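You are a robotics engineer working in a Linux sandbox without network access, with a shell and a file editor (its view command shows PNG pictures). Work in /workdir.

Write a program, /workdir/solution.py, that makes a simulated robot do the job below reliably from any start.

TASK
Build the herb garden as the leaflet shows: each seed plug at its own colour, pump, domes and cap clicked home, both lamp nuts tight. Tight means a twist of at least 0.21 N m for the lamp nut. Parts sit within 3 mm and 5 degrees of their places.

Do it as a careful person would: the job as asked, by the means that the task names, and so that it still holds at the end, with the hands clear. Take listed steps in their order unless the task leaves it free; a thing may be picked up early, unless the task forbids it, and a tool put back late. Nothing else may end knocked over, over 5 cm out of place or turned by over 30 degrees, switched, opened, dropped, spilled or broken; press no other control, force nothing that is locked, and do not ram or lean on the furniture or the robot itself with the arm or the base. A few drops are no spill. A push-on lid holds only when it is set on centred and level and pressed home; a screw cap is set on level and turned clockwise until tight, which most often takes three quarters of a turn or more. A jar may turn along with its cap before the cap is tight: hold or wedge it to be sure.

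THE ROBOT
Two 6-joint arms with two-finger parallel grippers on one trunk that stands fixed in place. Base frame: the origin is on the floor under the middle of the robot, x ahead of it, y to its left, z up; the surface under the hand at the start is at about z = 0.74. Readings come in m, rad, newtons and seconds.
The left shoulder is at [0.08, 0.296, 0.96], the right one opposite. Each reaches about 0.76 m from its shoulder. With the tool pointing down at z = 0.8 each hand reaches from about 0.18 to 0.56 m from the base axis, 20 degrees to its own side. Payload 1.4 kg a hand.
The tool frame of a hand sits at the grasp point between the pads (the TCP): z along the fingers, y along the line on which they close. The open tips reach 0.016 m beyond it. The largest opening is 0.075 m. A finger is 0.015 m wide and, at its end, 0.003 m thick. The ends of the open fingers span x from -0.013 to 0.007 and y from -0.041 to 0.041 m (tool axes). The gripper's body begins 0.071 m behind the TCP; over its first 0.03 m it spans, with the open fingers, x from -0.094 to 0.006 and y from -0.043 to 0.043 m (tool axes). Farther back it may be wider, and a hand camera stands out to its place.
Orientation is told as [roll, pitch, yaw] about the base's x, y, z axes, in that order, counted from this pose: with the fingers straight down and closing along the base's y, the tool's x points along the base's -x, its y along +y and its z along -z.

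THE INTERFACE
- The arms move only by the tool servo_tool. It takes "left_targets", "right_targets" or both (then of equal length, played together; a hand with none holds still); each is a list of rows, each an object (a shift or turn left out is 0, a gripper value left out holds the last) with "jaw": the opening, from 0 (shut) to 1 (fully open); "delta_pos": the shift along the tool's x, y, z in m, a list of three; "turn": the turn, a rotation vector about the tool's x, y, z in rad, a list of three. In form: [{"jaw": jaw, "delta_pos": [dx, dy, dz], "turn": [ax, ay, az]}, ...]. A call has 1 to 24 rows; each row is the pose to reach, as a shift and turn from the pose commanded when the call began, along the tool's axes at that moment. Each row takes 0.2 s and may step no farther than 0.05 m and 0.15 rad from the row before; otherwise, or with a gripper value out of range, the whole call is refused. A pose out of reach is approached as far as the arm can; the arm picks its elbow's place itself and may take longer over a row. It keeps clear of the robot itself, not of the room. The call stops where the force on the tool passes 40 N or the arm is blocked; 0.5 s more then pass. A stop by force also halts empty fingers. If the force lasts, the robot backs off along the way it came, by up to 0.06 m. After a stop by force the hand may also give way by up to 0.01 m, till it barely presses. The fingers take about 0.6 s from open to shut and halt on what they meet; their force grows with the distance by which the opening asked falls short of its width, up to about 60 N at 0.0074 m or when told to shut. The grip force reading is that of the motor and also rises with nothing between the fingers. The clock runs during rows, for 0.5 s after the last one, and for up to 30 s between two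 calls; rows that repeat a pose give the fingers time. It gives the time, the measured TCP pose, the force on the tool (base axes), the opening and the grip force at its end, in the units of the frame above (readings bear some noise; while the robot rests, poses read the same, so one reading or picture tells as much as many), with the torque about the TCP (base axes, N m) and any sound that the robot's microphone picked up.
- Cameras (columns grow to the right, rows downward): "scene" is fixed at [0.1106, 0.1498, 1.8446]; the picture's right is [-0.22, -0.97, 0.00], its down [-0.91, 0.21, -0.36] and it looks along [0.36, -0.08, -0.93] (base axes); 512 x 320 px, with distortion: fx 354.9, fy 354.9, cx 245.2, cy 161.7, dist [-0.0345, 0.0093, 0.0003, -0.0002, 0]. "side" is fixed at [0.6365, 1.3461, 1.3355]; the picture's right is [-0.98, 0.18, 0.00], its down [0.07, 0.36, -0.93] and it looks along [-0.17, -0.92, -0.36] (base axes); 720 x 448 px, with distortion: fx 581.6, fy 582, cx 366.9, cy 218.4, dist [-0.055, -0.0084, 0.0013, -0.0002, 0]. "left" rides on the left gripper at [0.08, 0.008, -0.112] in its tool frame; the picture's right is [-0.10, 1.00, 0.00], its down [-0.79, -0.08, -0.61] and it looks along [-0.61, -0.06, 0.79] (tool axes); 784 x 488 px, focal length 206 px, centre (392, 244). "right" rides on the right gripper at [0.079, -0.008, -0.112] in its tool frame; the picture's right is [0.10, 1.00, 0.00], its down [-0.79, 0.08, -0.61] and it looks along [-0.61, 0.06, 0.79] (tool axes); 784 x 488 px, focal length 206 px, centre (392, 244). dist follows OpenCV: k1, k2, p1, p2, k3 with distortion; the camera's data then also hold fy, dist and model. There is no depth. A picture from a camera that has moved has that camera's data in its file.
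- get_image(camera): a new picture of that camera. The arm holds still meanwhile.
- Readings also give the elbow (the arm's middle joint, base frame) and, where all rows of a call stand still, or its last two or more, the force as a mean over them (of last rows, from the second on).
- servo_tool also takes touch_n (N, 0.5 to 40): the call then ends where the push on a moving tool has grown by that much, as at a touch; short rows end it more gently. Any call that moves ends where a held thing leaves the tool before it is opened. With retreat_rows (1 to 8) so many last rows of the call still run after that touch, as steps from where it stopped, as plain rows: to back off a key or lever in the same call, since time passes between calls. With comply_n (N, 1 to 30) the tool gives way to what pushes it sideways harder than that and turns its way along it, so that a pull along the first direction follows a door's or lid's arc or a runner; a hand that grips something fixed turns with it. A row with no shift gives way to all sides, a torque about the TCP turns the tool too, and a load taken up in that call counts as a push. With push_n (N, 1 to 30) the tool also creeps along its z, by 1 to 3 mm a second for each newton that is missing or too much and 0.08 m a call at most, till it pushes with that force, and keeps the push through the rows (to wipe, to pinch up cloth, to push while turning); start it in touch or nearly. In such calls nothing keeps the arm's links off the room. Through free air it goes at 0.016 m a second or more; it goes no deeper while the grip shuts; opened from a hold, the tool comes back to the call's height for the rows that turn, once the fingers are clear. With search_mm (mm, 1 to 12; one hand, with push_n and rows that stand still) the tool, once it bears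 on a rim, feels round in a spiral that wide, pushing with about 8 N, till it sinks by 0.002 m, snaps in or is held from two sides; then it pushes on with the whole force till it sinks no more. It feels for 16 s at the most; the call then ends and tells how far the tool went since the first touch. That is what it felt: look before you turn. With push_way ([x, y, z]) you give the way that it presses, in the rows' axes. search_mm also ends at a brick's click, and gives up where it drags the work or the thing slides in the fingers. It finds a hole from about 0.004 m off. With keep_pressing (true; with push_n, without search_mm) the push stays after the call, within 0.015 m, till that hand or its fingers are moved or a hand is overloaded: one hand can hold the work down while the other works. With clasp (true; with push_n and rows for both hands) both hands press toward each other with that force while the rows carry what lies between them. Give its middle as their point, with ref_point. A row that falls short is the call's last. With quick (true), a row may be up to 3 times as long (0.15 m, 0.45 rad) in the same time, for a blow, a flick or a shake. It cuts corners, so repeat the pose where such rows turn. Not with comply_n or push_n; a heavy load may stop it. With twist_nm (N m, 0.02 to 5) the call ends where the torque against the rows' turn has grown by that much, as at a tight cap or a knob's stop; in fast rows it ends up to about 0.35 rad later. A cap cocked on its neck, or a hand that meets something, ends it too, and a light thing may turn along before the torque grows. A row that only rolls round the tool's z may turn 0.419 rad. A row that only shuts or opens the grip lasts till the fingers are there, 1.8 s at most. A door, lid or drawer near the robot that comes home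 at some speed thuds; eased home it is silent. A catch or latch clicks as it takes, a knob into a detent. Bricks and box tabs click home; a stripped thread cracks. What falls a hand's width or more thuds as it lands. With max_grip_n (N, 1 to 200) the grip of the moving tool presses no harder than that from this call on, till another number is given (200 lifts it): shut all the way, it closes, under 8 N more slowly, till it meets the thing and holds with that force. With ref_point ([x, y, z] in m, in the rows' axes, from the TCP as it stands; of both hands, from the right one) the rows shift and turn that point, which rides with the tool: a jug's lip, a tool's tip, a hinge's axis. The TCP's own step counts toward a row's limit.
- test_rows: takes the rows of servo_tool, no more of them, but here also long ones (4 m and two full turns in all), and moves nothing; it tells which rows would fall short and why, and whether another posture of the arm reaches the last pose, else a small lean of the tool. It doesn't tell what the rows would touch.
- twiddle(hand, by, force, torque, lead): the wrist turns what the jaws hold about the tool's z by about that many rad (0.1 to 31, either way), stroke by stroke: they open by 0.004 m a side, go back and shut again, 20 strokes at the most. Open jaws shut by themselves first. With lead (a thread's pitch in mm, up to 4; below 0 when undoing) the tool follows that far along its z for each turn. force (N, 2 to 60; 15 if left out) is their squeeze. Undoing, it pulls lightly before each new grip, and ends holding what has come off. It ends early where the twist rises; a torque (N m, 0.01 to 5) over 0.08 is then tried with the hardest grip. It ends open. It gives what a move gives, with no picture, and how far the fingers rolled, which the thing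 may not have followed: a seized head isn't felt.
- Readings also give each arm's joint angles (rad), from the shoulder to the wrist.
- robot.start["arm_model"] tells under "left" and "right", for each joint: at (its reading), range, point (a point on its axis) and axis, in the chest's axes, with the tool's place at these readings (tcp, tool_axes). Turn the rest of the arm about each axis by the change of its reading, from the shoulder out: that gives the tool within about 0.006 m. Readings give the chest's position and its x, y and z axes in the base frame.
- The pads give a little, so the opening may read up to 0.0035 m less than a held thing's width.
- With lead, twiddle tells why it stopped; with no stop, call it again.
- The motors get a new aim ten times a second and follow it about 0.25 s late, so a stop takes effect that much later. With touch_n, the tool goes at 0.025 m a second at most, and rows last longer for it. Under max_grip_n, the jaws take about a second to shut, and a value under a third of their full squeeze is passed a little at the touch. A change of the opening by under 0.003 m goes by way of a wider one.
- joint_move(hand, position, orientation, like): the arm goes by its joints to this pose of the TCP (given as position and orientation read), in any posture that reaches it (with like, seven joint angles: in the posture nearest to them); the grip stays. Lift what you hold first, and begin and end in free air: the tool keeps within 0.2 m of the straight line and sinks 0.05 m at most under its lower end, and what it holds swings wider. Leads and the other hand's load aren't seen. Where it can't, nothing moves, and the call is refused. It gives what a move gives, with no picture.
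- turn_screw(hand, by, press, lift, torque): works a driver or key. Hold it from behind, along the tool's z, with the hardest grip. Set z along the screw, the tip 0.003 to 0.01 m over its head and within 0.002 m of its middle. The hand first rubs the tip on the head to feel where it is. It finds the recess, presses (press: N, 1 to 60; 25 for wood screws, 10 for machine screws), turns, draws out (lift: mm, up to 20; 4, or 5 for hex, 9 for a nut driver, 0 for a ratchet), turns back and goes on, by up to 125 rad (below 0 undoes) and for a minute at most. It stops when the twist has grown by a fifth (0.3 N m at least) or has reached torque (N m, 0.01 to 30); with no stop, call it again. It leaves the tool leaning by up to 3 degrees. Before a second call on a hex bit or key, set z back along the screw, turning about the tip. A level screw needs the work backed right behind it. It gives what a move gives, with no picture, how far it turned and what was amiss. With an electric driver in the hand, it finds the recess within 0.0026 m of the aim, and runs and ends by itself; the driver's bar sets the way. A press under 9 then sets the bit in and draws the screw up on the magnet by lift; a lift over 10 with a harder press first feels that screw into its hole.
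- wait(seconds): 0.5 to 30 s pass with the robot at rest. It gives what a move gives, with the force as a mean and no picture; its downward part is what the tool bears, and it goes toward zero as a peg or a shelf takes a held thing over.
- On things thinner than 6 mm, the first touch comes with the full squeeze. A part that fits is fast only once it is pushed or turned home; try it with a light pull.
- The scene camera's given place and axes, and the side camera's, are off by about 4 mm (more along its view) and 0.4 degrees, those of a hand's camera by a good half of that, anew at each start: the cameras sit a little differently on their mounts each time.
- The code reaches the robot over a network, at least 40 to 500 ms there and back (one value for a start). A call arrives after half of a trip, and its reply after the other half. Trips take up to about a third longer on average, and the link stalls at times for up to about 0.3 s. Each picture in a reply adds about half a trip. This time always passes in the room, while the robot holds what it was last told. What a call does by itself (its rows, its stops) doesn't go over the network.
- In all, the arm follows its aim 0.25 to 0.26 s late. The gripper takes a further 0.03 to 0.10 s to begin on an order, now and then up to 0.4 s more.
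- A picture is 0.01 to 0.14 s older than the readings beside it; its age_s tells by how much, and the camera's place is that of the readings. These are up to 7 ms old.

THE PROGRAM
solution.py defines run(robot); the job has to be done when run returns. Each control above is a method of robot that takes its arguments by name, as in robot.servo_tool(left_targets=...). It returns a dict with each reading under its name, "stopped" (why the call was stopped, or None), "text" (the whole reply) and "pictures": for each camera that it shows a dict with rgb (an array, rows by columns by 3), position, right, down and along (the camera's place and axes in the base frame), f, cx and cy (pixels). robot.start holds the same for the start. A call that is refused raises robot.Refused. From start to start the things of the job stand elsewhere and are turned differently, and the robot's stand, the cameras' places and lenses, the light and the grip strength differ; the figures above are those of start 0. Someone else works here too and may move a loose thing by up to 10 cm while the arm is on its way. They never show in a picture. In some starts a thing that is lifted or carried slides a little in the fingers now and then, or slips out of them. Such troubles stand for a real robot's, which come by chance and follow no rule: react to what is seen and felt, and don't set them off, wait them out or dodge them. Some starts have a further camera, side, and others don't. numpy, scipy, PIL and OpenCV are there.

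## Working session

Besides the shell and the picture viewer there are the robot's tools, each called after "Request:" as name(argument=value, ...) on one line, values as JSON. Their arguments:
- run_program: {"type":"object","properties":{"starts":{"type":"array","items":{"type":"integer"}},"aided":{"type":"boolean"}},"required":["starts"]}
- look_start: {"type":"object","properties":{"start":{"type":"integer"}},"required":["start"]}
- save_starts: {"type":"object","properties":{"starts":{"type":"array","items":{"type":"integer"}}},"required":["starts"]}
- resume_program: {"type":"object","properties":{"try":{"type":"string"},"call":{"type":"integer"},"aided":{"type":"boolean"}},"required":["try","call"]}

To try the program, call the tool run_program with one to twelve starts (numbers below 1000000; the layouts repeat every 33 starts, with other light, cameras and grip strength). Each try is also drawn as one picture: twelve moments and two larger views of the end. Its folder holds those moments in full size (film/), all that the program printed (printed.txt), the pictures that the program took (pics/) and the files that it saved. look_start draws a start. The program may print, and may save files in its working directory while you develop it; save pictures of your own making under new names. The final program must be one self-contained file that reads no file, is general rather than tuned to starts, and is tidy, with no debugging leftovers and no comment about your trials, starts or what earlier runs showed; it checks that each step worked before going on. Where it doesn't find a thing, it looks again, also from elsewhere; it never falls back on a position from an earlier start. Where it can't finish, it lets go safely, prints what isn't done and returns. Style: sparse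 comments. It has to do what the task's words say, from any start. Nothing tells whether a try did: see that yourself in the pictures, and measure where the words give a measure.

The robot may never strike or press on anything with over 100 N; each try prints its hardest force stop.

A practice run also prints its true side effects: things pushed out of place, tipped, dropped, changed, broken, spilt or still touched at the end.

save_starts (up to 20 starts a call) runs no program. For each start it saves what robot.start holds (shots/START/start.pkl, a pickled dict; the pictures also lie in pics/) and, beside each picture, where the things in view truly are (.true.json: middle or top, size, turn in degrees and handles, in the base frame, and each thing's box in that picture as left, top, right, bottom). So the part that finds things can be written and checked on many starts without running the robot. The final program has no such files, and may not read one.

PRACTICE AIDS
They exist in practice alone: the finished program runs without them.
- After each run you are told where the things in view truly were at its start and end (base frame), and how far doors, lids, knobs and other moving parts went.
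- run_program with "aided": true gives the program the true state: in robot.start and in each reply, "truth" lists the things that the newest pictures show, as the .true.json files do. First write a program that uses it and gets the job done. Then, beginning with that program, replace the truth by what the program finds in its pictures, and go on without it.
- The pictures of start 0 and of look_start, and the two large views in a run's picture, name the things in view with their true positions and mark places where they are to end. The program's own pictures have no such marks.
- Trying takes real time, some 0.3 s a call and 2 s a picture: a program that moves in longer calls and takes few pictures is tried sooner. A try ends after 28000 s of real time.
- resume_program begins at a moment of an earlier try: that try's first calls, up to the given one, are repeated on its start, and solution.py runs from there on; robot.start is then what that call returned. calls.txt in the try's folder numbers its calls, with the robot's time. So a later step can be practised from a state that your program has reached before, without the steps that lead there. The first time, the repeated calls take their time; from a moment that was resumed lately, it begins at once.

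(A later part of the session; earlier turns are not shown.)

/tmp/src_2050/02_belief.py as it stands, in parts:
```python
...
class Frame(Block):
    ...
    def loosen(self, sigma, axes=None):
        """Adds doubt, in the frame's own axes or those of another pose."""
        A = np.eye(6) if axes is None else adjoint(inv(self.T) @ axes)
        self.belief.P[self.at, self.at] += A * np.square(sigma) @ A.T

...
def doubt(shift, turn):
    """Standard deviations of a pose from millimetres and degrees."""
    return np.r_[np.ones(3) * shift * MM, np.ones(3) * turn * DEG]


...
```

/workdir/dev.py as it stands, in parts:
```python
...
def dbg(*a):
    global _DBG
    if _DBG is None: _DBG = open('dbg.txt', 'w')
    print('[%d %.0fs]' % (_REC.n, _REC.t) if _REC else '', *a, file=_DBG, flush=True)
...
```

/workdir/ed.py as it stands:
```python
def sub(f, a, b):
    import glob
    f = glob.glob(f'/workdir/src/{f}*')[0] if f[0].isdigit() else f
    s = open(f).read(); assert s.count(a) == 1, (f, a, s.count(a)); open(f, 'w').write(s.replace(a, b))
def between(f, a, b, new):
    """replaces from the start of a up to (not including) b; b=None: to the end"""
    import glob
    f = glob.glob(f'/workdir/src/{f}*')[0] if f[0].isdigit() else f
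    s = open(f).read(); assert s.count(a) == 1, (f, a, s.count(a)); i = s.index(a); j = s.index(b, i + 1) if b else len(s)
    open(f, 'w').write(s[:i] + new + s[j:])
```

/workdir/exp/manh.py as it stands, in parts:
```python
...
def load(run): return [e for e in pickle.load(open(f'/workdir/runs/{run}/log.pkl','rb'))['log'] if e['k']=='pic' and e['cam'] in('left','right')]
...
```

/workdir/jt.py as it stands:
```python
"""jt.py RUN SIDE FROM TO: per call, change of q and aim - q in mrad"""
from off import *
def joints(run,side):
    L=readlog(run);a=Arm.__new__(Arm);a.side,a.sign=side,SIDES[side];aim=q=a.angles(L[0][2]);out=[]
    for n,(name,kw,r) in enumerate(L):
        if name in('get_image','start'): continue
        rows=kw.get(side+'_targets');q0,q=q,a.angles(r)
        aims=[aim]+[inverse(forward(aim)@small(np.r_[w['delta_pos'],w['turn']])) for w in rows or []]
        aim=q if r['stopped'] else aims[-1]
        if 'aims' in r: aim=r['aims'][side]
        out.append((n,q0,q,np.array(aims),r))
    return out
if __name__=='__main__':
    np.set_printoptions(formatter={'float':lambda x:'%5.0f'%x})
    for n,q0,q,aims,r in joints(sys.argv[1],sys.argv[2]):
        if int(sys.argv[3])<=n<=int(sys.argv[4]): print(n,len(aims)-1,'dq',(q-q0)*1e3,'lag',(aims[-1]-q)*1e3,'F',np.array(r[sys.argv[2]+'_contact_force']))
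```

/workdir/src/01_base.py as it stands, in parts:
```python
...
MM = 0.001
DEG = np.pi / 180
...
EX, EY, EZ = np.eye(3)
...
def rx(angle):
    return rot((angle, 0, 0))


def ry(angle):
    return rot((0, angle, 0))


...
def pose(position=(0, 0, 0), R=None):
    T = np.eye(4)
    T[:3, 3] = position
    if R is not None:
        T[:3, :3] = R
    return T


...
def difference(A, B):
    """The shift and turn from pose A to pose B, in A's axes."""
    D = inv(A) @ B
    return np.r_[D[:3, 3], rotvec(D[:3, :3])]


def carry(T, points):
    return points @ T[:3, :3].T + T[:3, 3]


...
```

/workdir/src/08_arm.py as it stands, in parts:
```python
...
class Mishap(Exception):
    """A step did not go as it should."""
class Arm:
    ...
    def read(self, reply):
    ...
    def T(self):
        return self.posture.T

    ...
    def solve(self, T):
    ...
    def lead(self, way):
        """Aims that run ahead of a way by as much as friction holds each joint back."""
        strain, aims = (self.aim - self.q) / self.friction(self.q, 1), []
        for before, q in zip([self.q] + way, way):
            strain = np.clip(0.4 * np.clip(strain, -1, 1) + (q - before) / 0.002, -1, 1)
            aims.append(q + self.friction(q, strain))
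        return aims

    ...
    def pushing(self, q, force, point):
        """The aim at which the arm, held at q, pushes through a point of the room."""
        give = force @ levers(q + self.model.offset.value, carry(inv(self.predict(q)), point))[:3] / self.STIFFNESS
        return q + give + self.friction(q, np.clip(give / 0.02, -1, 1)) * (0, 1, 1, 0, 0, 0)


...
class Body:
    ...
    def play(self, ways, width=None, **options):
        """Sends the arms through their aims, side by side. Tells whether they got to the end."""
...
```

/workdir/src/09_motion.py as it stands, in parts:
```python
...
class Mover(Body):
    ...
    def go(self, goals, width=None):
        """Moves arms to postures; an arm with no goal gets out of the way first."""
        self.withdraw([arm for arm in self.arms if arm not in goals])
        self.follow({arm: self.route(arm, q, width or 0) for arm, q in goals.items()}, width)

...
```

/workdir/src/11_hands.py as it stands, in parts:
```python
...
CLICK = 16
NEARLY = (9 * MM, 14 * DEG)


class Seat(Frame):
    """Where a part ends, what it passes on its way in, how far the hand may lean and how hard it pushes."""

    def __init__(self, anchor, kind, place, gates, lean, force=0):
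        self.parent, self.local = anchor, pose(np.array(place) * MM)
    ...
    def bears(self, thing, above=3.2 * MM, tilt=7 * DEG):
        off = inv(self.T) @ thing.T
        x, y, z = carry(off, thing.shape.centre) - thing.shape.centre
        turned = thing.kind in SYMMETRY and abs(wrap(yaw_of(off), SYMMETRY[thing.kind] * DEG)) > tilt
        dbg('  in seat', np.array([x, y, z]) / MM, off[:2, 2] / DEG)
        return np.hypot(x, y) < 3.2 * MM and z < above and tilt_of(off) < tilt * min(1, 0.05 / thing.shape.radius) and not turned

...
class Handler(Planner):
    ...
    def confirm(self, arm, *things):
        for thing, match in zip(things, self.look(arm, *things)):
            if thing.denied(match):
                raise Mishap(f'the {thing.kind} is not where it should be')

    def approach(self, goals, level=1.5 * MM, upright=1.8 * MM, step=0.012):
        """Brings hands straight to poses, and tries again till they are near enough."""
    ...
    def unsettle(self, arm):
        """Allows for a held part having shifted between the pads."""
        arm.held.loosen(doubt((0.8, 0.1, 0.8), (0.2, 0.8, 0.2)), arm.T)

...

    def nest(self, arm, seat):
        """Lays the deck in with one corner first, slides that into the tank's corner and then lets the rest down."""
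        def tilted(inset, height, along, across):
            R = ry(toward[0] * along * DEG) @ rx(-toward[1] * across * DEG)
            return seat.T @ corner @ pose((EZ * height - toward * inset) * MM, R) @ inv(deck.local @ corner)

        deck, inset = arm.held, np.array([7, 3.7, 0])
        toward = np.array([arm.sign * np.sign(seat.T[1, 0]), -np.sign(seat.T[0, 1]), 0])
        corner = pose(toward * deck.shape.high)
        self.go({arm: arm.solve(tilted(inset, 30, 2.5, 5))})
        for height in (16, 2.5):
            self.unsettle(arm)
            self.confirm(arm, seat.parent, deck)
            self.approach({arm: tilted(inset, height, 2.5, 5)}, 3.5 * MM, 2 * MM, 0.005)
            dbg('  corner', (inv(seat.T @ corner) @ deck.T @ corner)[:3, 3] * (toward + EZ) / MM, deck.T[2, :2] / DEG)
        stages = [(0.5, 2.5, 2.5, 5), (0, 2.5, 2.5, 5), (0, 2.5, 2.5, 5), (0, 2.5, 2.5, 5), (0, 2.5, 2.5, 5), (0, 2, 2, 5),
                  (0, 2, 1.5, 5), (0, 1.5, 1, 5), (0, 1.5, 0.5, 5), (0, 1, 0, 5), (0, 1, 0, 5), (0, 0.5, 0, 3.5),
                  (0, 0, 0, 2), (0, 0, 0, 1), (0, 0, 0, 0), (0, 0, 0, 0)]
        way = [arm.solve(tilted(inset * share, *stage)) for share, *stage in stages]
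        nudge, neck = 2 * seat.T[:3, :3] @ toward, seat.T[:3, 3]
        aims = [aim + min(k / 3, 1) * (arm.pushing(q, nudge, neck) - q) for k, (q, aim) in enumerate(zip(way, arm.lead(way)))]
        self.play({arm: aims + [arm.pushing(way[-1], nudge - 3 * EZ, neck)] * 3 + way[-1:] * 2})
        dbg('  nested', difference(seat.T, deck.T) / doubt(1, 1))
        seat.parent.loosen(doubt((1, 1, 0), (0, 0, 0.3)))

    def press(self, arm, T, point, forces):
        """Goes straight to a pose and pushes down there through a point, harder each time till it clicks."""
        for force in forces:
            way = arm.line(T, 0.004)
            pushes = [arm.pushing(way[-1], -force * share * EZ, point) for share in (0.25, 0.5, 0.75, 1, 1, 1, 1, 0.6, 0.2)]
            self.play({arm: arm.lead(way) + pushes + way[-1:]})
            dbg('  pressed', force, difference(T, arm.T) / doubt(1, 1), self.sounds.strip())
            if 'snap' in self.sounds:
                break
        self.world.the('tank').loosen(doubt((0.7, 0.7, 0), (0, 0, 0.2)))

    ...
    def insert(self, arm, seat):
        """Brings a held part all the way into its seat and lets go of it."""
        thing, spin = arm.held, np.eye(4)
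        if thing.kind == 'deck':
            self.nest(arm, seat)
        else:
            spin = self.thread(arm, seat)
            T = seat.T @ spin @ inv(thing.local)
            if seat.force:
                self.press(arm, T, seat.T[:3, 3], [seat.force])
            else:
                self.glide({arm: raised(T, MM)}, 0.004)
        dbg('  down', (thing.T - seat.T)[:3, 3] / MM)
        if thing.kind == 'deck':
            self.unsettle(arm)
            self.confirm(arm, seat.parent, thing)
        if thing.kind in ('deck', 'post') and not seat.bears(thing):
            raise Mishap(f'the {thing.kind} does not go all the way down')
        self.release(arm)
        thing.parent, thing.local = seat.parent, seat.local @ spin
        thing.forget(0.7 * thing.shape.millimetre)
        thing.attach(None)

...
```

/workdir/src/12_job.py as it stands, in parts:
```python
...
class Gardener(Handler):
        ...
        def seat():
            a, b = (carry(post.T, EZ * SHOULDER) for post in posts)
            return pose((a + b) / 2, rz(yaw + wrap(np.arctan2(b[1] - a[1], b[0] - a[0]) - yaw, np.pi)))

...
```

```bash
cd /workdir; ls runs | tail -2; grep -vE "look|approach" runs/030*/dbg.txt | cut -c1-140 | sed -E 's/ +/ /g; s/\. / /g'
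```

```text
029_start252
030_start204
[1 676s] resynced left None
[2 677s] resynced right None
[3 677s] nut at [-1.611 -0.042 1.85 ] tilt [0.193 0.047]
[6 680s] EXP 0.11 tw 0.10 w 27.9 [ 8 -21 19 -20 -15 -22.] [ 0.4 -0.4 0.6 -0.1 0.1 -0.5] 
[7 681s] EXP 0.25 tw 0.06 w 27.9 [ 9 -16 13 -19 -17 -33.] [ 0.6 -0 0.1 -0.1 -0 -1 ] 
[8 682s] EXP 0.36 tw 0.09 w 27.9 [ 8 -21 19 -25 -17 -33.] [ 0.5 -0.3 0.7 -0.3 0.2 -1 ] 
[9 683s] EXP 0.47 tw 0.06 w 27.9 [ 9 -24 24 -27 -17 -29.] [ 0.2 -0.7 0.6 -0.3 0.2 -0.7] 
[10 684s] EXP 0.61 tw 0.10 w 27.9 [ 7 -18 17 -22 -13 -21.] [ 0.3 -0.1 0.2 0 0.2 -0.4] 
[11 684s] EXP 0.72 tw 0.06 w 27.9 [ 10 -19 18 -25 -20 -34.] [ 0.4 -0.5 0.1 -0.3 0.1 -1 ] 
[12 685s] EXP 0.86 tw 0.10 w 27.9 [ 9 -14 11 -18 -18 -29.] [ 0.6 -0.2 -0 -0.1 -0.1 -0.8] 
[13 686s] EXP 0.96 tw 0.08 w 27.9 [ 10 -15 13 -20 -22 -34.] [ 0.6 -0.2 0.1 -0.4 -0.1 -1 ] 
[14 687s] EXP 1.08 tw 0.09 w 27.9 [ 10 -16 15 -21 -22 -35.] [ 0.3 -0.1 0.2 -0.4 -0 -1.1] 
[15 687s] EXP 1.20 tw 0.10 w 27.9 [ 9 -15 11 -17 -21 -32.] [ 0.8 0.1 0.6 -0.4 -0 -1 ] 
[16 688s] EXP 1.32 tw 0.08 w 27.9 [ 8 16 -16 14 -22 -35.] [ 0.7 0.4 -0.1 -0.5 -0.1 -1.2] 
[17 689s] EXP 1.44 tw 0.10 w 27.9 [ 9 21 -16 15 -24 -35.] [ 0.5 0.1 -0.2 -0.5 -0.1 -1.1] 
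[18 690s] EXP 1.57 tw 0.12 w 27.9 [ 9 19 -15 14 -22 -32.] [ 0.6 -0.1 0.2 -0.4 0 -1 ] 
[19 690s] EXP 1.69 tw 0.09 w 27.9 [ 5 23 -18 18 -19 -33.] [ 1.1 0.8 -0.2 -0.4 -0.2 -1.2] 
[20 692s] EXP 1.84 tw 0.07 w 27.9 [ 1 20 -15 12 -10 -19.] [ 1.7 1.1 -0.4 0 -0.2 -0.7] 
[21 692s] EXP 1.94 tw 0.09 w 27.9 [ 3 24 -21 18 -17 -32.] [ 2 0.5 -0.3 -0.4 -0.1 -1.2] 
[22 693s] EXP 2.06 tw 0.06 w 27.9 [ 4 22 -17 16 -18 -33.] [ 1.5 0.7 -0.4 -0.4 -0.1 -1.2] 
[23 694s] EXP 2.18 tw 0.06 w 27.9 [ 5 22 -18 17 -18 -35.] [ 1.4 0.2 0.1 -0.4 -0 -1.2] 
[24 694s] EXP 2.30 tw 0.08 w 27.9 [ 7 22 -18 18 -19 -37.] [ 0.7 -0 0.4 -0.4 0 -1.2] 
[25 695s] EXP 2.45 tw 0.06 w 27.9 [ 4 14 -8 8 -16 -32.] [ 1.6 0.6 0.3 -0.1 0 -1.3] 
[30 704s] nut at [-0.717 -0.178 0.484] tilt [ 0.576 -0.218]
[33 708s] EXP 0.13 tw 0.10 w 27.5 [ 8 -15 14 -20 -18 -35.] [-0.4 0.2 -0.6 -0.1 -0.1 -1.2] 
[34 709s] EXP 0.25 tw 0.08 w 27.5 [ 6 -15 15 -19 -15 -31.] [-0.8 0.3 -0.4 0 -0 -1.2] 
[35 709s] EXP 0.39 tw 0.08 w 27.5 [ 7 -11 8 -14 -14 -27.] [ 0.1 0.3 -0.4 0.2 -0.1 -1 ] 
[36 710s] EXP 0.50 tw 0.08 w 27.5 [ 5 -15 16 -20 -13 -30.] [-0.8 0.1 -0.4 0.1 0 -1.2] 
[37 711s] EXP 0.62 tw 0.11 w 27.5 [ 5 -17 18 -23 -14 -31.] [-0.8 0.5 -0.4 -0.1 0 -1.2] 
[38 712s] EXP 0.75 tw 0.06 w 27.5 [ 6 -17 19 -23 -13 -28.] [-0.7 -0.3 -0.6 0.1 0 -1 ] 
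[39 712s] EXP 0.85 tw 0.09 w 27.5 [ 8 -18 19 -23 -17 -30.] [-0.6 -0.3 -0.4 -0.1 -0.1 -1 ] 
[40 713s] EXP 0.96 tw 0.09 w 27.5 [ 10 -18 22 -25 -21 -35.] [-1 -0.7 -0.8 -0.3 -0.1 -1.1] 
[41 714s] EXP 1.10 tw 0.10 w 27.5 [ 8 -15 16 -20 -16 -30.] [-0.6 -0.2 -0.7 -0.1 -0.2 -1 ] 
[42 715s] EXP 1.21 tw 0.08 w 27.5 [ 7 -17 18 -22 -17 -30.] [-0.8 0.1 -0.7 -0.2 -0.1 -1 ] 
[43 716s] EXP 1.34 tw 0.08 w 27.5 [ 9 12 -7 8 -18 -32.] [-0.6 -0.4 -0.9 -0.2 -0 -1.1] 
[44 716s] EXP 1.46 tw 0.10 w 27.5 [ 7 16 -7 9 -17 -30.] [-0.7 0.2 -0.7 -0.2 -0.1 -1 ] 
[45 717s] EXP 1.59 tw 0.05 w 27.5 [ 8 16 -6 8 -17 -35.] [-0.5 -0.2 -0.6 -0.2 0 -1.3] 
[46 718s] EXP 1.71 tw 0.12 w 27.5 [ 9 14 -4 7 -18 -36.] [-0.8 -0.3 -0.3 -0.2 0.1 -1.3] 
[47 719s] EXP 1.83 tw 0.12 w 27.5 [ 6 22 -16 15 -15 -35.] [ 0.3 -0.5 -0.7 -0.2 -0.2 -1.3] 
[48 719s] EXP 1.95 tw 0.09 w 27.5 [ 8 17 -8 10 -16 -37.] [-0.7 -0.3 -0.5 -0.2 -0.1 -1.3] 
[49 720s] EXP 2.07 tw 0.09 w 27.5 [ 7 20 -13 14 -15 -37.] [-0.2 -0.2 -0.6 -0.3 -0.2 -1.3] 
[50 721s] EXP 2.19 tw 0.09 w 27.5 [ 7 22 -14 13 -14 -36.] [-0.4 -0.7 -0.5 -0.2 -0.3 -1.2] 
[51 722s] EXP 2.32 tw 0.10 w 27.5 [ 7 22 -16 14 -14 -39.] [-0.1 -0.9 -0.2 -0.3 -0.2 -1.4] 
[52 722s] EXP 2.43 tw 0.07 w 27.5 [ 8 22 -15 13 -13 -37.] [-0.7 -0.8 -0.1 -0.3 -0.2 -1.2] 
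[57 732s] nut at [-0.424 -0.784 -0.579] tilt [ 0.808 -0.395]
[62 739s] EXP 0.12 tw 0.12 w 28.4 [ 7 -18 12 -12 -13 -19.] [ 0 -0.2 1.3 0 -0 -0.4] 
[63 739s] EXP 0.23 tw 0.19 w 28.4 [ 10 -17 13 -18 -18 -40.] [ 0.5 -0.1 0.6 -0.3 -0.1 -1.4] 
[64 740s] EXP 0.37 tw 0.29 w 28.4 [ 9 -14 9 -15 -17 -41.] [ 0.4 -0.1 0.5 -0.1 -0.2 -1.6] 
[65 741s] EXP 0.46 tw 0.45 w 28.4 [ 8 -22 18 -26 -20 -57.] [ 0.2 0 1.2 -0.7 0.1 -2.4] 
[66 742s] EXP 0.60 tw 0.61 w 28.4 [ 7 -17 12 -21 -22 -62.] [ 0.2 0.1 0.9 -0.6 -0.1 -2.8] 
[67 742s] EXP 0.74 tw 0.63 w 28.3 [ 4 -18 11 -15 -23 -79.] [-0.8 0.5 2 -0.7 -0.2 -4 ] 
[68 743s] EXP 0.86 tw 0.64 w 28.3 [ 1 -25 21 -18 -23 -83.] [-2.3 0.6 2.5 -0.7 -0.2 -4.3] 
[69 744s] EXP 0.98 tw 0.75 w 28.2 [ 4 -19 12 -6 -28 -91.] [-2.6 0.1 2.5 -0.8 -0.7 -4.7] 
[70 745s] EXP 1.08 tw 0.98 w 28.2 [ 7 -22 17 -8 -35 -109.] [-3.2 -0.1 2.4 -1.3 -0.7 -5.6] 
[71 746s] EXP 1.19 tw 1.04 w 28.1 [ 7 -24 20 -7 -41 -123.] [-3.7 0.7 2.5 -1.7 -0.7 -6.3] 
[72 746s] EXP 1.30 tw 1.14 w 28.4 [ 7 7 -8 31 -42 -127.] [-3.5 1.3 2.3 -1.8 -0.7 -6.6] 
[73 747s] EXP 1.44 tw 0.97 w 28.5 [ 8 11 -10 42 -30 -104.] [-5.1 1.1 3.2 -1.3 -1.1 -5.1] 
[74 748s] EXP 1.57 tw 0.50 w 28.1 [ 10 15 -17 57 -14 -75.] [-7.2 0.6 3.7 -0.7 -1.9 -3.1] 
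[75 749s] EXP 1.67 tw 0.92 w 27.5 [ 13 12 -13 61 -20 -102.] [-8.7 1.1 4.3 -1.3 -1.9 -4.3] 
[76 750s] EXP 1.81 tw 0.43 w 26.8 [ 14 14 -17 65 -1 -77.] [-9.7 0.9 5 -0.7 -2.3 -2.7] 
[77 751s] >> stopped in row 1 (left hand): the held thing left the tool; the commanded pose is now the measured one
[78 752s] resynced left None
[79 753s] resynced right None
[79 753s] EXP 2.00 tw 0.03 w 0.2 [ 1 0 0 -0 2 1.] [-18.7 -1.8 4.5 1.2 -4.5 1.5] 
[83 760s] nut at [-0.301 -0.961 -0.9 ] tilt [ 0.8 -0.459]
[83 760s] cpu 1.947748235
```

```bash
cd /workdir
grep -H ">>" runs/029_*/dbg.txt | grep -vE "heard: snap$|held thing left" | sed -E 's/runs.029_start//; s/.dbg.txt//' | cut -c1-230; grep -c . /tmp/det.txt
```

```text
198:[254 409s]     >> stopped in row 8 (left hand): the arm was blocked (hand on something outside); the commanded pose is now the measured one
201:[206 386s]     >> heard: pop
202:[116 202s]     >> stopped in row 7 (left hand): the force on the tool passed its limit at 40 N (the readings are from after the stop); the commanded pose is now the measured one
202:[120 206s]     >> stopped in row 4 (left hand): the force on the tool passed its limit at 40 N (the readings are from after the stop); the commanded pose is now the measured one
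207:[439 686s]     >> left hand out of reach, approached as far as the arm can: row 1 (row 1: the arm would meet the robot's body; short by 0.004 m and 0.0 rad)
207:[443 694s]     >> right hand out of reach, approached as far as the arm can: row 23 (row 23: joint 4 at its end (1 is at the shoulder); short by 0.006 m and 0.035 rad)
45
```

```bash
cd /workdir && cat lg.sh; grep -H "held thing left" runs/029_start{198,200,202,236}/dbg.txt | sed -E 's/runs.029_start//; s/.dbg.txt//' | cut -c1-90 | head -8; ./lg.sh 029_start198 108 120 l; ./lg.sh 029_start200 130 141;  ./lg.sh 029_start202 76 122
```

```text
#!/bin/bash
# lg.sh RUN FROM_CALL TO_CALL [l]: dbg lines (looks only shown in brief unless l)
awk -v a=$2 -v b=$3 '{n=substr($1,2)+0} /^\[/ && n>=a && n<=b' runs/$1/dbg.txt | { [ "$4" = l ] && cat || sed -E '/look/{s/ [a-z]{3,4} [0-9.]+\/[0-9]+\/[0-9]+//g}'; } | sed -E 's/ [0-9]+s\]/]/; s/ +/ /g; s/\[ /[/g; s/(\.[0-9][0-9])[0-9]+/\1/g' | cut -c1-170
198:[115 198s]     >> stopped in row 14 (left hand): the held thing left the tool; the com
200:[137 231s]     >> heard: thud | stopped in row 13 (left hand): the held thing left the
200:[554 966s]     >> stopped in row 11 (left hand): the held thing left the tool; the com
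200:[563 980s]     >> stopped in row 6 (left hand): the held thing left the tool; the comm
200:[572 995s]     >> stopped in row 5 (left hand): the held thing left the tool; the comm
200:[580 1008s]     >> stopped in row 12 (left hand): the held thing left the tool; the co
200:[591 1027s]     >> stopped in row 7 (left hand): the held thing left the tool; the com
200:[599 1040s]     >> stopped in row 12 (left hand): the held thing left the tool; the co
[109] look l deck 0.88/273/3 bask 0.90/133/4 bask 0.87/62/5 cap 0.85/109/5 PUMP 0.95/87/3
[110] approach [0.71 1.63 0.44]
[111] approach [-0.37 0.88 -1.18]
[112] gripped pump [-0.59] spare 26
[114] look l deck 0.87/272/3 bask 0.89/130/4 bask 0.78/17/1 cap 0.82/108/3 PUMP 0.94/67/1
[114] in hand [0.23 0.06 -1.64 -0.35 -0.12 0.10]
[115] >> stopped in row 14 (left hand): the held thing left the tool; the commanded pose is now the measured one
[116] resynced left None
[117] resynced right None
[117] MISHAP in hand a move was stopped
[118] MISHAP pump a move was stopped
[132] look l DECK 0.83/297/6
[133] approach [0.04 -0.63 -1.71]
[134] gripped deck [0.19] spare 26
[136] look l DECK 0.74/251/0
[136] in hand [-1.33 0.12 -1.68 0.52 0.22 -0.14]
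[136] tight route -0.00 50
[137] >> heard: thud | stopped in row 13 (left hand): the held thing left the tool; the commanded pose is now the measured one
[138] resynced left None
[139] resynced right None
[139] MISHAP in hand a move was stopped
[140] MISHAP deck a move was stopped
[76] approach [2.85 -0.44 -5.22]
[77] approach [3.37 -1.41 -5.19]
[78] approach [3.40 -0.37 -4.88]
[79] approach [3.48 1.05 -4.95]
[81] gripped nut [-2.99] spare 26
[83] look r NUT 0.94/51/0
[83] in hand [4.07 0.12 -6.78 -0.17 0.87 -0.03]
[83] set down nut [0.32 -0.46 0.74]
[84] >> stopped in row 9 (right hand): the held thing left the tool; the commanded pose is now the measured one
[85] resynced left None
[86] resynced right None
[86] MISHAP in hand a move was stopped
[87] MISHAP tank within reach a move was stopped
[112] sought tank 0.00 0.91 [-3.83 -3.96 0.70 0.22 0.22 0.38]
[112] sought basil 0.00 0.69 [1.52 4.76 1.73 13.17 -10.30 5.21]
[112] found nut [0.35 -0.57 0.75] 0.42 90
[112] TOUR missing []
[112] end holds [10, 10]
[112] tank goal [0.41 -0.06 0.74] -90.0 [10, 10]
[112] SAVED cleared
[114] look l TANK 0.86/227/7
[115] look r TANK 0.88/244/3
[116] >> stopped in row 7 (left hand): the force on the tool passed its limit at 40 N (the readings are from after the stop); the commanded pose is now the measured one
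[117] resynced left None
[118] resynced right None
[118] MISHAP tank within reach a move was stopped
[120] >> stopped in row 4 (left hand): the force on the tool passed its limit at 40 N (the readings are from after the stop); the commanded pose is now the measured one
[121] resynced left None
[122] resynced right None
```

```bash
cd /workdir && ./lg.sh 029_start198 118 260 | grep -vE "approach|line up|resynced" | cut -c1-130 | awk '{k=$2$3$4; if(k!=p)print; p=k}' | head -70
```

```text
[118] MISHAP pump a move was stopped
[143] sought bar 0.00 0.98 [-1.85 -2.70 -2.86 -5.20 0.85 0.02]
[143] in its seat? 0.01
[143] found pump [0.54 0.34 0.74] 0.49 0
[143] TOUR missing []
[143] in seat [-297.18 73.32 -2.86] [0.01 0.05]
[143] pick pump left lean 10 cost 1.2 [0.54 0.34 0.74]
[146] look l PUMP 0.63/61/6
[146] MISHAP pump the pump is not where it was seen
[170] gone pump
[170] in its seat? 0.00
[170] found pump [0.54 0.34 0.74] 0.43 0
[170] TOUR missing []
[170] in seat [-297.63 73.04 -3.08] [0.15 0.37]
[170] pick pump left lean 10 cost 0.3 [0.54 0.34 0.74]
[173] look l PUMP 0.35/40/9
[173] MISHAP pump the pump is not where it was seen
[197] gone pump
[197] in its seat? 0.01
[197] found pump [0.55 0.33 0.75] 0.44 90
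[197] TOUR missing []
[197] in seat [-298.82 72.35 -9.57] [-47.00 -32.72]
[197] pick pump left lean 50 cost 8.7 [0.55 0.33 0.75]
[200] look l PUMP 0.67/47/9
[204] gripped pump [-0.40] spare 26
[206] look l PUMP 0.72/53/6
[206] in hand [-0.81 -0.07 -1.02 -0.08 3.02 -0.26]
[206] set down pump [0.42 0.48 0.74]
[209] look l PUMP 0.65/75/1
[213] in seat [-418.79 -68.78 -5.47] [0.3 0.35]
[213] pick pump left lean 10 cost 0.0 [0.41 0.48 0.74 ]
[215] look l PUMP 0.78/85/11
[217] gripped pump [-0.40] spare 26
[219] look l PUMP 0.91/74/4
[219] in hand [1.11 -0.07 -0.60 0.16 -2.55 0.20]
[221] look l TANK 0.88/254/4 PUMP 0.92/73/0
[223] sunk 7.7
[225] look l TANK 0.80/186/4 PUMP 0.86/67/0
[234] sunk -0.1
[235] sunk -0.0
[237] look l TANK 0.80/187/2 PUMP 0.87/42/0
[245] sunk 5.6
[246] pressed 16 [-0.65 -0.23 0.06 -0.08 0.00 -0.14] 
[246] down [0.62 -0.27 0.09 ]
[249] look l TANK 0.80/222/1 PUMP 0.77/57/4
[249] in seat [0.20 -1.29 0.36] [-0.32 -1.64]
[252] pressed 16 [0.34 1.07 -3.25 -0.13 0.21 0.00] 
[253] pressed 24 [0.06 0.81 -3.19 -0.09 0.12 0.01] 
[254] >> stopped in row 8 (left hand): the arm was blocked (hand on something outside); the commanded pose is now the measured one
[256] pressed 32 [0.18 -0.00 -3.82 -0.04 0.06 0.10] 
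[257] MISHAP pump the pump did not click home
```

```bash
cd /workdir && python see.py 029_start198 145:pump:0.05 172:pump:0.05 199:pump:0.05 286:pump:0.05 2>&1 | tail -3
```

```text
    k, T, _ = max((t for t in v.things if t[0] == a[1]), key=lambda t: t[2] - norm(t[1][:3, 3] - v.posture.T[:3, 3])); r = int(a[2]) if len(a) > 2 else 60
                                                                                                                           ~~~^^^^^^
ValueError: invalid literal for int() with base 10: '0.05'
```

View /workdir/v/a.png

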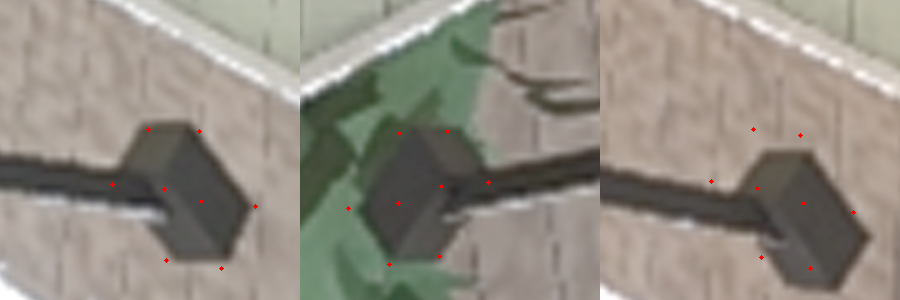

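```bash
cd /workdir && python see.py 029_start198 109:pump:40 146:pump:40 173:pump:40 200:pump:40 215:pump:40 219:pump:40 249:pump:40 2>&1 | tail -3
```

```text
(no output)
```

View /workdir/v/a.png

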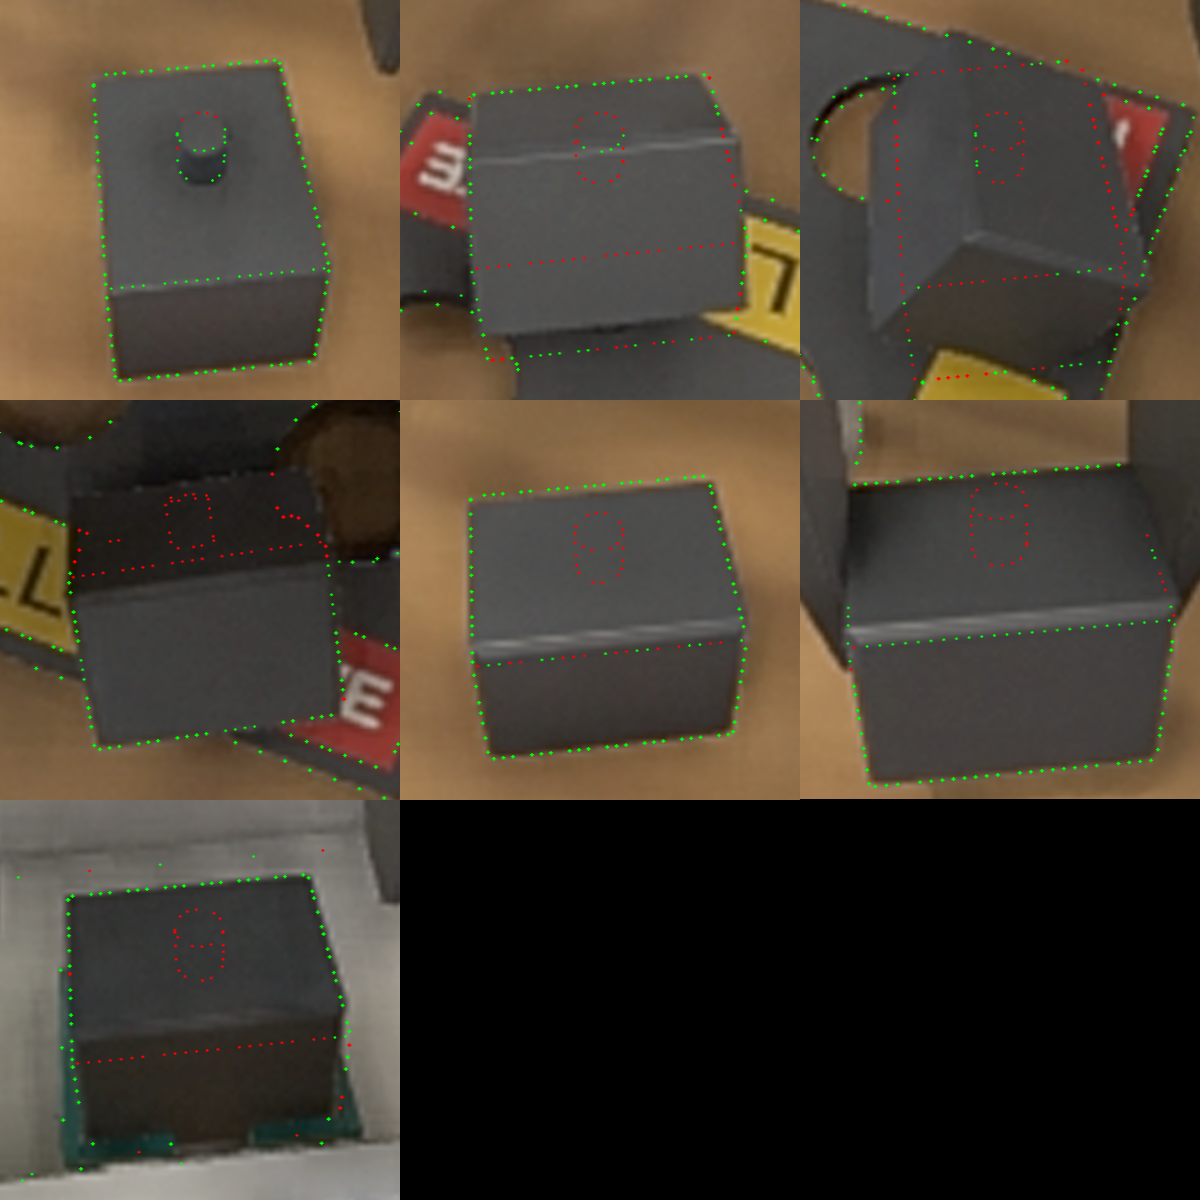

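```bash
cd /workdir && cat > exp/slips.py <<'E'
import sys,glob,re,pickle
import numpy as np
for d in sorted(sum((glob.glob('/workdir/runs/'+g) for g in sys.argv[1:]),[])):
    try: L=open(d+'/dbg.txt').read().splitlines()
    except: continue
    R=[];f=open(d+'/log.pkl','rb')
    try:
        while 1:R.append(pickle.load(f))
    except EOFError: pass
    n=0;out=[];last=None
    for l in L:
        m=re.match(r'\[(\d+) (\d+)s\] (.*)',l)
        if not m: continue
        c,t,s=int(m[1]),int(m[2]),m[3].strip()
        if s.startswith('SAVED nut 2'): break
        if s.startswith('gripped'): n+=1;last=(s.split()[1],t,c);hand=''
        if s.startswith('in hand'): hand=re.sub(r'\s+',' ',s[8:30])
        if 'held thing left' in s:
            side='left' if '(left' in s else 'right'
            out.append(f"#{n} {last[0]} call {c} +{t-last[1]}s at {np.round(R[c][2][side+'_position'],2)} {'thud'*('thud' in s)} {hand}")
    print(d.split('/')[-1],'grips',n,*out,sep=' | ')
E
python exp/slips.py "021*" "022*" "026*" "027*" "029*" | grep "#"; python exp/slips.py "021*" "022*" "026*" "029*" | wc -l
```

```text
022_start37 | grips | 10 | #10 nut call 577 +215s at [ 0.43 -0.19  0.96]  [-0.109 -0.034 -1.913 
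022_start72 | grips | 15 | #7 deck call 136 +2s at [0.55 0.29 0.8 ]  
026_start173 | grips | 13 | #2 pump call 44 +4s at [0.27 0.09 0.82]  [ 1.037 -0.009 -0.044 
027_start252 | grips | 17 | #10 deck call 263 +4s at [0.43 0.26 0.8 ]  [ -7.029 -2.179 -31.9
029_start198 | grips | 11 | #7 pump call 115 +5s at [0.48 0.28 0.87]  [ 0.238 0.068 -1.64 
029_start200 | grips | 15 | #8 deck call 137 +6s at [0.46 0.17 0.88] thud [-1.337 0.122 -1.683 
029_start202 | grips | 14 | #4 nut call 84 +4s at [ 0.39 -0.37  0.89]  [ 4.075 0.127 -6.787  | #11 bar call 291 +4s at [ 0.31 -0.24  0.81]  
029_start236 | grips | 22 | #7 deck call 147 +5s at [0.44 0.23 0.89]  [-0.052 0.279 0.884 
32
```

```bash
cd /workdir; for s in 199 200 201 202 204 206 207 236 239 244 252; do echo "== $s $(grep -m1 'pick deck' runs/029_start$s/dbg.txt | cut -d' ' -f5-7)"; grep -A6 -E "  corner" runs/029_start$s/dbg.txt | grep -E "corner|nested|in seat|MISHAP" | sed -E 's/^\[[0-9]+ [0-9]+s\] +//; s/ +/ /g; s/\[ /[/g; s/(\.[0-9])[0-9]+/\1/g' | awk '/corner/{c=$0;next} /nested/{n=$0;f=1;next} f&&/in seat/{print c" | "n" | "$0;f=0}' | cut -c1-170; done
```

```text
== 199 left lean 10
corner [-7.2 -5.1 3.0] [-2.7 -5.4] | nested [-0.3 0.7 1.9 -0.0 0.2 -0.0] | in seat [-0.0 0.6 3.3] [0.0 -0.3]
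corner [-7.8 -4.1 3.9 ] [-2.6 -5.1] | nested [0.5 1.4 0.3 0.1 0.0 -0.1] | in seat [1.1 1.2 0.6 ] [-0.1 0.0]
== 200 left lean 10
corner [-5.7 -3.5 1.0] [2.8 5.0] | nested [-1.9 -1.0 0.1 -0.1 0.1 0.0 ] | in seat [-1.4 -1.0 0.1] [-0.0 -0.0]
== 201 left lean 10
corner [-6.4 -2.7 1.7] [2.7 5.0] | nested [-2.1 -2.2 -0.2 0.1 0.6 -0.0] | in seat [-1.7 -1.1 -0.1] [-0.0 -0.4]
== 202 left lean 20
corner [-9.2 -5.6 -0.1] [2.9 5.4] | nested [-1.1 -1.4 1.3 -0.1 0.3 0.0] | in seat [-1.0 -1.3 1.4 ] [0.4 -0.1]
== 204 left lean 10
corner [-6.1 -2.7 2.2] [2.4 4.9] | nested [-2.3 -1.1 0.6 0.0 0.3 0.0] | in seat [-3.4 -0.9 0.7] [0.2 0.1]
corner [-6.1 -3.5 2.0 ] [2.7 5.2] | nested [-0.9 0.6 2.9 0.4 0.1 0.0] | in seat [1.0 0.6 3.1] [-0.2 -0.2]
== 206 left lean 10
corner [-7.7 -3.8 3.6] [2.7 5.1] | nested [-3.3 -0.5 0.4 -0.1 0.4 0.2] | in seat [-2.8 -0.9 0.1] [-0.0 0.0]
== 207 left lean 10
corner [-8.8 -3.8 2.7] [3.3 6.1] | nested [0.9 -1.7 5.3 0.2 -0.5 -0.0] | in seat [1.6 -0.6 5.4] [-1.1 -0.4 ]
corner [-7.3 -3.2 2.6] [2.9 6.1] | nested [2.2 -1.3 5.7 0.1 -0.6 0.0] | in seat [2.4 -0.6 5.6] [-1.1 -0.4]
corner [-7.3 -2.3 1.5] [3.0 6.2] | nested [1.1 -1.3 5.7 0.0 -0.7 -0.0] | in seat [1.3 -0.6 5.7] [-1.1 -0.4]
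corner [-7.6 -2.7 3.7] [2.8 5.7] | nested [3.2 -1.0 4.9 0.0 -1.2 -0.0] | in seat [2.8 -0.6 4.3] [-1.3 -0.0]
corner [-8.3 -4.2 2.2] [2.9 5.7] | nested [1.7 -1.1 5.6 0.0 -1.1 -0.0] | in seat [1.6 -0.7 5.2] [-1.2 -0.6]
corner [-7.3 -1.2 2.3 ] [2.6 5.3] | nested [1.4 -1.8 5.4 -0.2 -1.0 -0.1] | in seat [1.3 -0.6 5.0] [-1.3 -0.6]
== 236 left lean 10
corner [-5.4 -2.8 3.3 ] [-2.3 -5.4] | nested [1.2 0.6 0.7 0.0 0.0 0.0] | in seat [1.0 1.1 0.9] [-0.1 0.1]
== 239 left lean 10
corner [-7.3 -3.9 2.9] [2.9 5.3] | nested [-2.7 -0.8 1.0 -0.0 0.3 0.0] | in seat [-2.3 -0.9 0.3] [-0.1 0.0 ]
== 244 left lean 10
corner [-7.9 -3.7 3.3] [2.6 5.4] | nested [-1.4 -0.3 3.7 0.4 0.2 0.0] | in seat [-0.2 -0.0 3.6] [-0.0 -0.9]
corner [-8.5 -2.9 3.2] [2.7 5.3] | nested [-0.8 -1.0 1.3 0.0 0.0 -0.0] | in seat [-1.3 -0.9 1.0 ] [0.0 0.0]
== 252 left lean 10
corner [-8.4 -6.6 2.8] [2.9 5.6] | nested [-0.7 -0.2 1.3 0.0 -0.0 0.0] | in seat [-0.3 -0.3 1. ] [-0.3 -0.0]
```

```bash
cd /workdir && python - <<'E'
from ed import *
between('11','    def nest(self, arm, seat):','    def press(','''    def nest(self, arm, seat):
        """Lays the deck in with one corner first, and lets it down while it leans on the tank's end, then on its side."""
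        def tilted(x, y, height, along, across):
            R = ry(toward[0] * along * DEG) @ rx(-toward[1] * across * DEG)
            return seat.T @ corner @ pose((EZ - toward) * (x, y, height) * MM, R) @ inv(deck.local @ corner)

        deck, toward = arm.held, np.array([arm.sign * np.sign(seat.T[1, 0]), -np.sign(seat.T[0, 1]), 0])
        corner = pose(toward * deck.shape.high)
        self.go({arm: arm.solve(tilted(7, 3, 30, 2.5, 5))})
        for height in (16, 3):
            self.unsettle(arm)
            self.confirm(arm, seat.parent, deck)
            self.approach({arm: tilted(7, 3, height, 2.5, 5)}, 2.5 * MM, 2 * MM, 0.005)
            dbg('  corner', (inv(seat.T @ corner) @ deck.T @ corner)[:3, 3] * (toward + EZ) / MM, deck.T[2, :2] / DEG)
        rows = np.array([np.interp(np.arange(1, 25), NESTING[:, 0], column) for column in NESTING.T[1:]]).T
        way = [arm.solve(tilted(*row[:5])) for row in rows]
        pushes = rows[:, 5:] * (toward - EZ) @ seat.T[:3, :3].T
        self.play({arm: [aim + arm.pushing(q, push, seat.T[:3, 3]) - q for q, aim, push in zip(way, arm.lead(way), pushes)]})
        dbg('  nested', difference(seat.T, deck.T) / doubt(1, 1))
        seat.parent.loosen(doubt((2, 2, 0), (0, 0, 0.5)))
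        self.unsettle(arm)
        self.confirm(arm, seat.parent, deck)
        dbg('  in seat', difference(seat.T, deck.T) / doubt(1, 1))
        if carry(inv(seat.T) @ deck.T, deck.shape.solids[0].body.corners)[:, 2].max() > 0.01:
            raise Mishap('the deck lies on the rim of the tank')

''')
sub('11',"""NEARLY = (9 * MM, 14 * DEG)
""","""NEARLY = (9 * MM, 14 * DEG)
# The deck's way in: row, the low corner's offsets (mm), tilt along and across (degrees), push along, across and down (N).
NESTING = np.array([(0, 7, 3, 3, 2.5, 5, 0, 0, 0), (3, 0, 3, 3, 2.5, 5, 2, 0, 0), (5, 0, 3, 3, 2.5, 5, 2, 0, 0),
                    (9, 0, 3, 2.5, 0, 5, 2, 0, 0), (10, 0, 3, 2.5, 0, 5, 2, 0, 0), (12, 0, 0, 2.5, 0, 5, 0, 2, 0),
                    (14, 0, 0, 2, 0, 5, 0, 2, 0), (19, 0, 0, 0, 0, 0, 0, 2, 0), (20, 0, 0, 0, 0, 0, 0, 1.5, 4),
                    (22, 0, 0, 0, 0, 0, 0, 0, 4), (23, 0, 0, 0, 0, 0, 0, 0, 0)])
""")
sub('11',"""        if thing.kind == 'deck':
            self.unsettle(arm)
            self.confirm(arm, seat.parent, thing)
        if thing.kind in ('deck', 'post') and not seat.bears(thing):
            raise Mishap(f'the {thing.kind} does not go all the way down')
""","""        if thing.kind == 'post' and not seat.bears(thing):
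            raise Mishap('the post does not go all the way down')
""")
E
grep -n "def press" src/11_hands.py; ./lg.sh 029_start200 200 247 | grep -vE "look" | sed -E 's/line up//; s/tilt.*height/h/' | cut -c1-60 | paste - - - | head -20;  ./lg.sh 029_start201 160 208 | grep -vE "look" | sed -E 's/line up//; s/tilt.*height/h/' | cut -c1-60 | paste - - - | head -20
```

```text
277:    def press(self, arm, T, point, forces):
[201] in seat [-85.10 -67.75 -39.62 ] [0.12 0.06]	[201] pick post left lean 10 cost 0.2 [0.35 0.25 0.74 ]	[206] approach [1.10 0.87 0.39]
[207] gripped post [-1.00] spare 26	[209] in hand [-0.03 0.00 1.11 -0.06 -0.76 -0.05]	[214] approach [-0.20 0.45 -1.57]
[216]  seen [2.72 -1.44] turn -0.02 h 9.4	[217]  [2.07 -1.46] turn -0.09 h 9.2	[218]  [2.29 -0.73] turn -0.06 h 9.4
[219]  [2.07 -1.34] turn -0.23 h 9.4	[220]  [2.29 -0.47] turn -0.03 h 9.5	[221]  [1.73 -0.75] turn -0.07 h 9.8
[222]  [1.90 -0.15] turn 0.03 h 9.8	[223]  [1.20 -1.98] turn -0.27 h 9.9	[224]  [1.56 -1.03] turn -0.23 h 9.9
[225]  [1.65 -0.65] turn -0.08 h 9.9	[226]  [2.17 -0.86] turn -0.06 h 9.9	[227]  [1.61 -0.78] turn -0.08 h 10.0
[228]  [1.61 -0.78] turn -0.08 h 10.0	[229]  [1.60 -0.77] turn -0.08 h 10.0	[230]  [1.54 -0.86] turn -0.09 h 9.9
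[231]  [1.54 -0.86] turn -0.09 h 9.9	[232]  [1.53 -0.89] turn -0.09 h 10.0	[233]  [1.79 -0.18] turn -0.07 h 10.0
[234]  [1.77 -0.22] turn -0.09 h 10.0	[235]  [1.81 -0.07] turn -0.08 h 10.0	[236]  [2.09 -0.57] turn -0.09 h 10.4
[237]  [1.85 -1.67] turn -0.24 h 10.7	[238]  [2.02 -1.15 ] turn -0.26 h 10.7	[239]  [2.04 -1.08] turn -0.25 h 10.7
[240]  [2.00 -1.27] turn -0.27 h 10.8	[241]  [2.09 -1.00] turn -0.23 h 10.8	[242]  [2.12 -0.94] turn -0.23 h 10.8
[243]  [2.03 -1.09] turn -0.25 h 10.8	[244]  [2.06 -1.07] turn -0.24 h 10.8	[245]  [2.22 -0.80] turn -0.21 h 10.8
[246] MISHAP in hand a part cannot be lined up with its plac		
[161] approach [-0.61 -1.02 -0.69]	[161]  [1.11 -2.82] turn -0.05 h 7.7	[162] sunk 9.7
[163] approach [0.88 -0.40 -0.61]	[164]  seen [2.54 -3.08] turn -0.00 h 7.4	[165]  [1.44 -1.13] turn -0.01 h 7.5
[166]  [-0.13 0.83 ] turn 0.05 h 7.2	[167]  [-0.30 -0.73] turn 0.01 h 7.2	[168]  seen [-0.86 -0.77] turn -0.04 h 7.2
[169]  [0.39 -0.22] turn 0.00 h 7.1	[170]  seen [0.38 -0.21] turn 0.09 h 7.0	[171] sunk 1.1
[172] sunk 1.6	[173] >> heard: snap	[174]  seen [-1.59 2.12] turn 0.24 h -5.6
[175]  [-1.48 2.55] turn 0.32 h -5.4	[176]  [-1.50 2.22] turn 0.27 h -5.6	[177]  [-1.79 2.39] turn 0.16 h -5.2
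[178]  [-1.72 2.18] turn 0.16 h -5.5	[179]  [-1.44 2.12] turn 0.17 h -5.4	[180]  [-1.98 2.14] turn 0.13 h -5.3
[181]  [-1.74 2.47] turn 0.18 h -4.7	[182]  [-1.62 2.04] turn 0.15 h -5.0	[183]  [-2.3 1.76] turn 0.07 h -5.0
[184]  [-2.04 2.15] turn 0.12 h -5.0	[185]  [-2.25 1.91] turn 0.08 h -5.0	[186]  [-2.09 2.11] turn 0.11 h -5.0
[187]  [-1.53 2.45] turn 0.19 h -5.3	[188]  [-1.69 2.26] turn 0.16 h -4.6	[189]  [-0.78 3.26] turn 0.33 h -5.0
[190]  [-1.35 2.79] turn 0.24 h -5.0	[191]  [-1.07 2.84] turn 0.27 h -5.2	[192]  [-1.08 2.79] turn 0.26 h -4.8
[193]  [-2.18 2.04] turn 0.10 h -4.8	[194]  [-1.45 2.32] turn 0.19 h -5.2	[195]  [-1.85 1.71] turn 0.14 h -4.8
[196]  [-2.27 1.08] turn 0.04 h -5.1	[197]  [-2.05 1.67] turn 0.11 h -5.3	[198]  [-1.77 2.05] turn 0.17 h -4.7
[199]  [-1.99 1.78] turn 0.13 h -4.7	[200]  [-1.81 1.92] turn 0.15 h -5.0	[201]  [-1.81 1.99] turn 0.16 h -5.1
[202]  [-1.85 1.93] turn 0.15 h -5.1	[203]  [-1.50 1.81] turn 0.17 h -5.4	[204] MISHAP in hand a part cannot be lined up with its plac
[206] >> heard: pop		
```

```bash
cd /workdir && python jt.py 029_start200 left 215 234 | cut -c1-150; grep -n "JOINT_LOW\b.*=\|JOINT_HIGH.*=" src/01_base.py; grep -n -A8 "def joint_margin" src/01_base.py; grep "pick post" runs/029_start200/dbg.txt
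```

```text
217 5 dq [    0    -0    -0    -2    -1    -0] lag [   -0    -4    -5   -21    -1     1] F [    2    -1    -0]
218 5 dq [   -0    -0    -0     0    -4     0] lag [    0    -3    -5   -22   -13     1] F [   -1     0    -1]
219 5 dq [    2     0     0     0    -0     0] lag [   -2    -3    -5   -23    -1     1] F [   -1    -0    -2]
220 5 dq [   -2    -0    -0    -0    -0     0] lag [    1    -3    -5   -25   -17     1] F [   -1     0    -1]
221 5 dq [    0     0    -2     0     2    -0] lag [    1    -4    -3   -26    -2     1] F [   -4     0    -2]
222 5 dq [   -1    -0    -0    -0    -0     0] lag [    2    -4    -3   -26    -3     1] F [    1     0    -0]
223 5 dq [    3     0    -0    -0     2     0] lag [   -2    -4    -3   -28    12     1] F [   -0    -0    -0]
224 5 dq [    0    -0     0     0    -6    -0] lag [   -1    -4    -3   -29   -16     1] F [   -1     0    -1]
225 5 dq [   -2     0    -0    -0     2    -0] lag [    1    -4    -3   -30   -18     1] F [   -3     0    -1]
226 5 dq [   -0     0    -0     2     2     0] lag [    1    -4    -3   -33    -3     1] F [   -6     1    -1]
227 5 dq [    0    -0     0    -2     0    -0] lag [    1    -4    -3   -31    -3     1] F [    1    -1     0]
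228 5 dq [    0     0     0     0     0     0] lag [    1    -4    -3   -32    -3     1] F [    1    -1     0]
229 5 dq [   -0     0    -0    -0    -0     0] lag [    1    -4    -3   -32    -3     1] F [    2    -1     1]
230 5 dq [    0     0     0    -0     0    -0] lag [    1    -4    -3   -31    -3     1] F [   -2     2    -1]
231 5 dq [    0     0     0     0     0     0] lag [    1    -4    -3   -31    -3     1] F [   -1     0     0]
232 5 dq [    0    -0    -0     0    -0    -0] lag [    1    -4    -3   -31    -3     1] F [    2    -1     2]
233 5 dq [    0     0    -0    -0    -2    -0] lag [    1    -4    -3   -31    -2     1] F [    1    -1     1]
234 5 dq [    0    -0     0     0     0    -0] lag [    1    -4    -2   -31    -0     1] F [    0     0    -0]
110:JOINT_LOW = np.array([-2.4, -1.45, 0.44, -1.51, -1.51, -2.03])
111:JOINT_HIGH = np.array([2.4, 2.0, 2.95, 1.51, 1.51, 2.03])
169:def joint_margin(q):
170-    """The room that the joints have left; the last of the elbow's stretch counts for little."""
171-    if q is None:
172-        return -1.0
173-    return min((q - JOINT_LOW).min(), (JOINT_HIGH - q).min(), max(q[2] - 0.63, (q[2] - JOINT_LOW[2]) / 20))
[184 300s] pick post right lean 50 cost 3.8 [ 0.554 -0.48   0.747]
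[201 331s] pick post left lean 10 cost 0.2 [0.356 0.253 0.74 ]
[272 444s] pick post right lean 50 cost 3.5 [ 0.639 -0.471  0.747]
```

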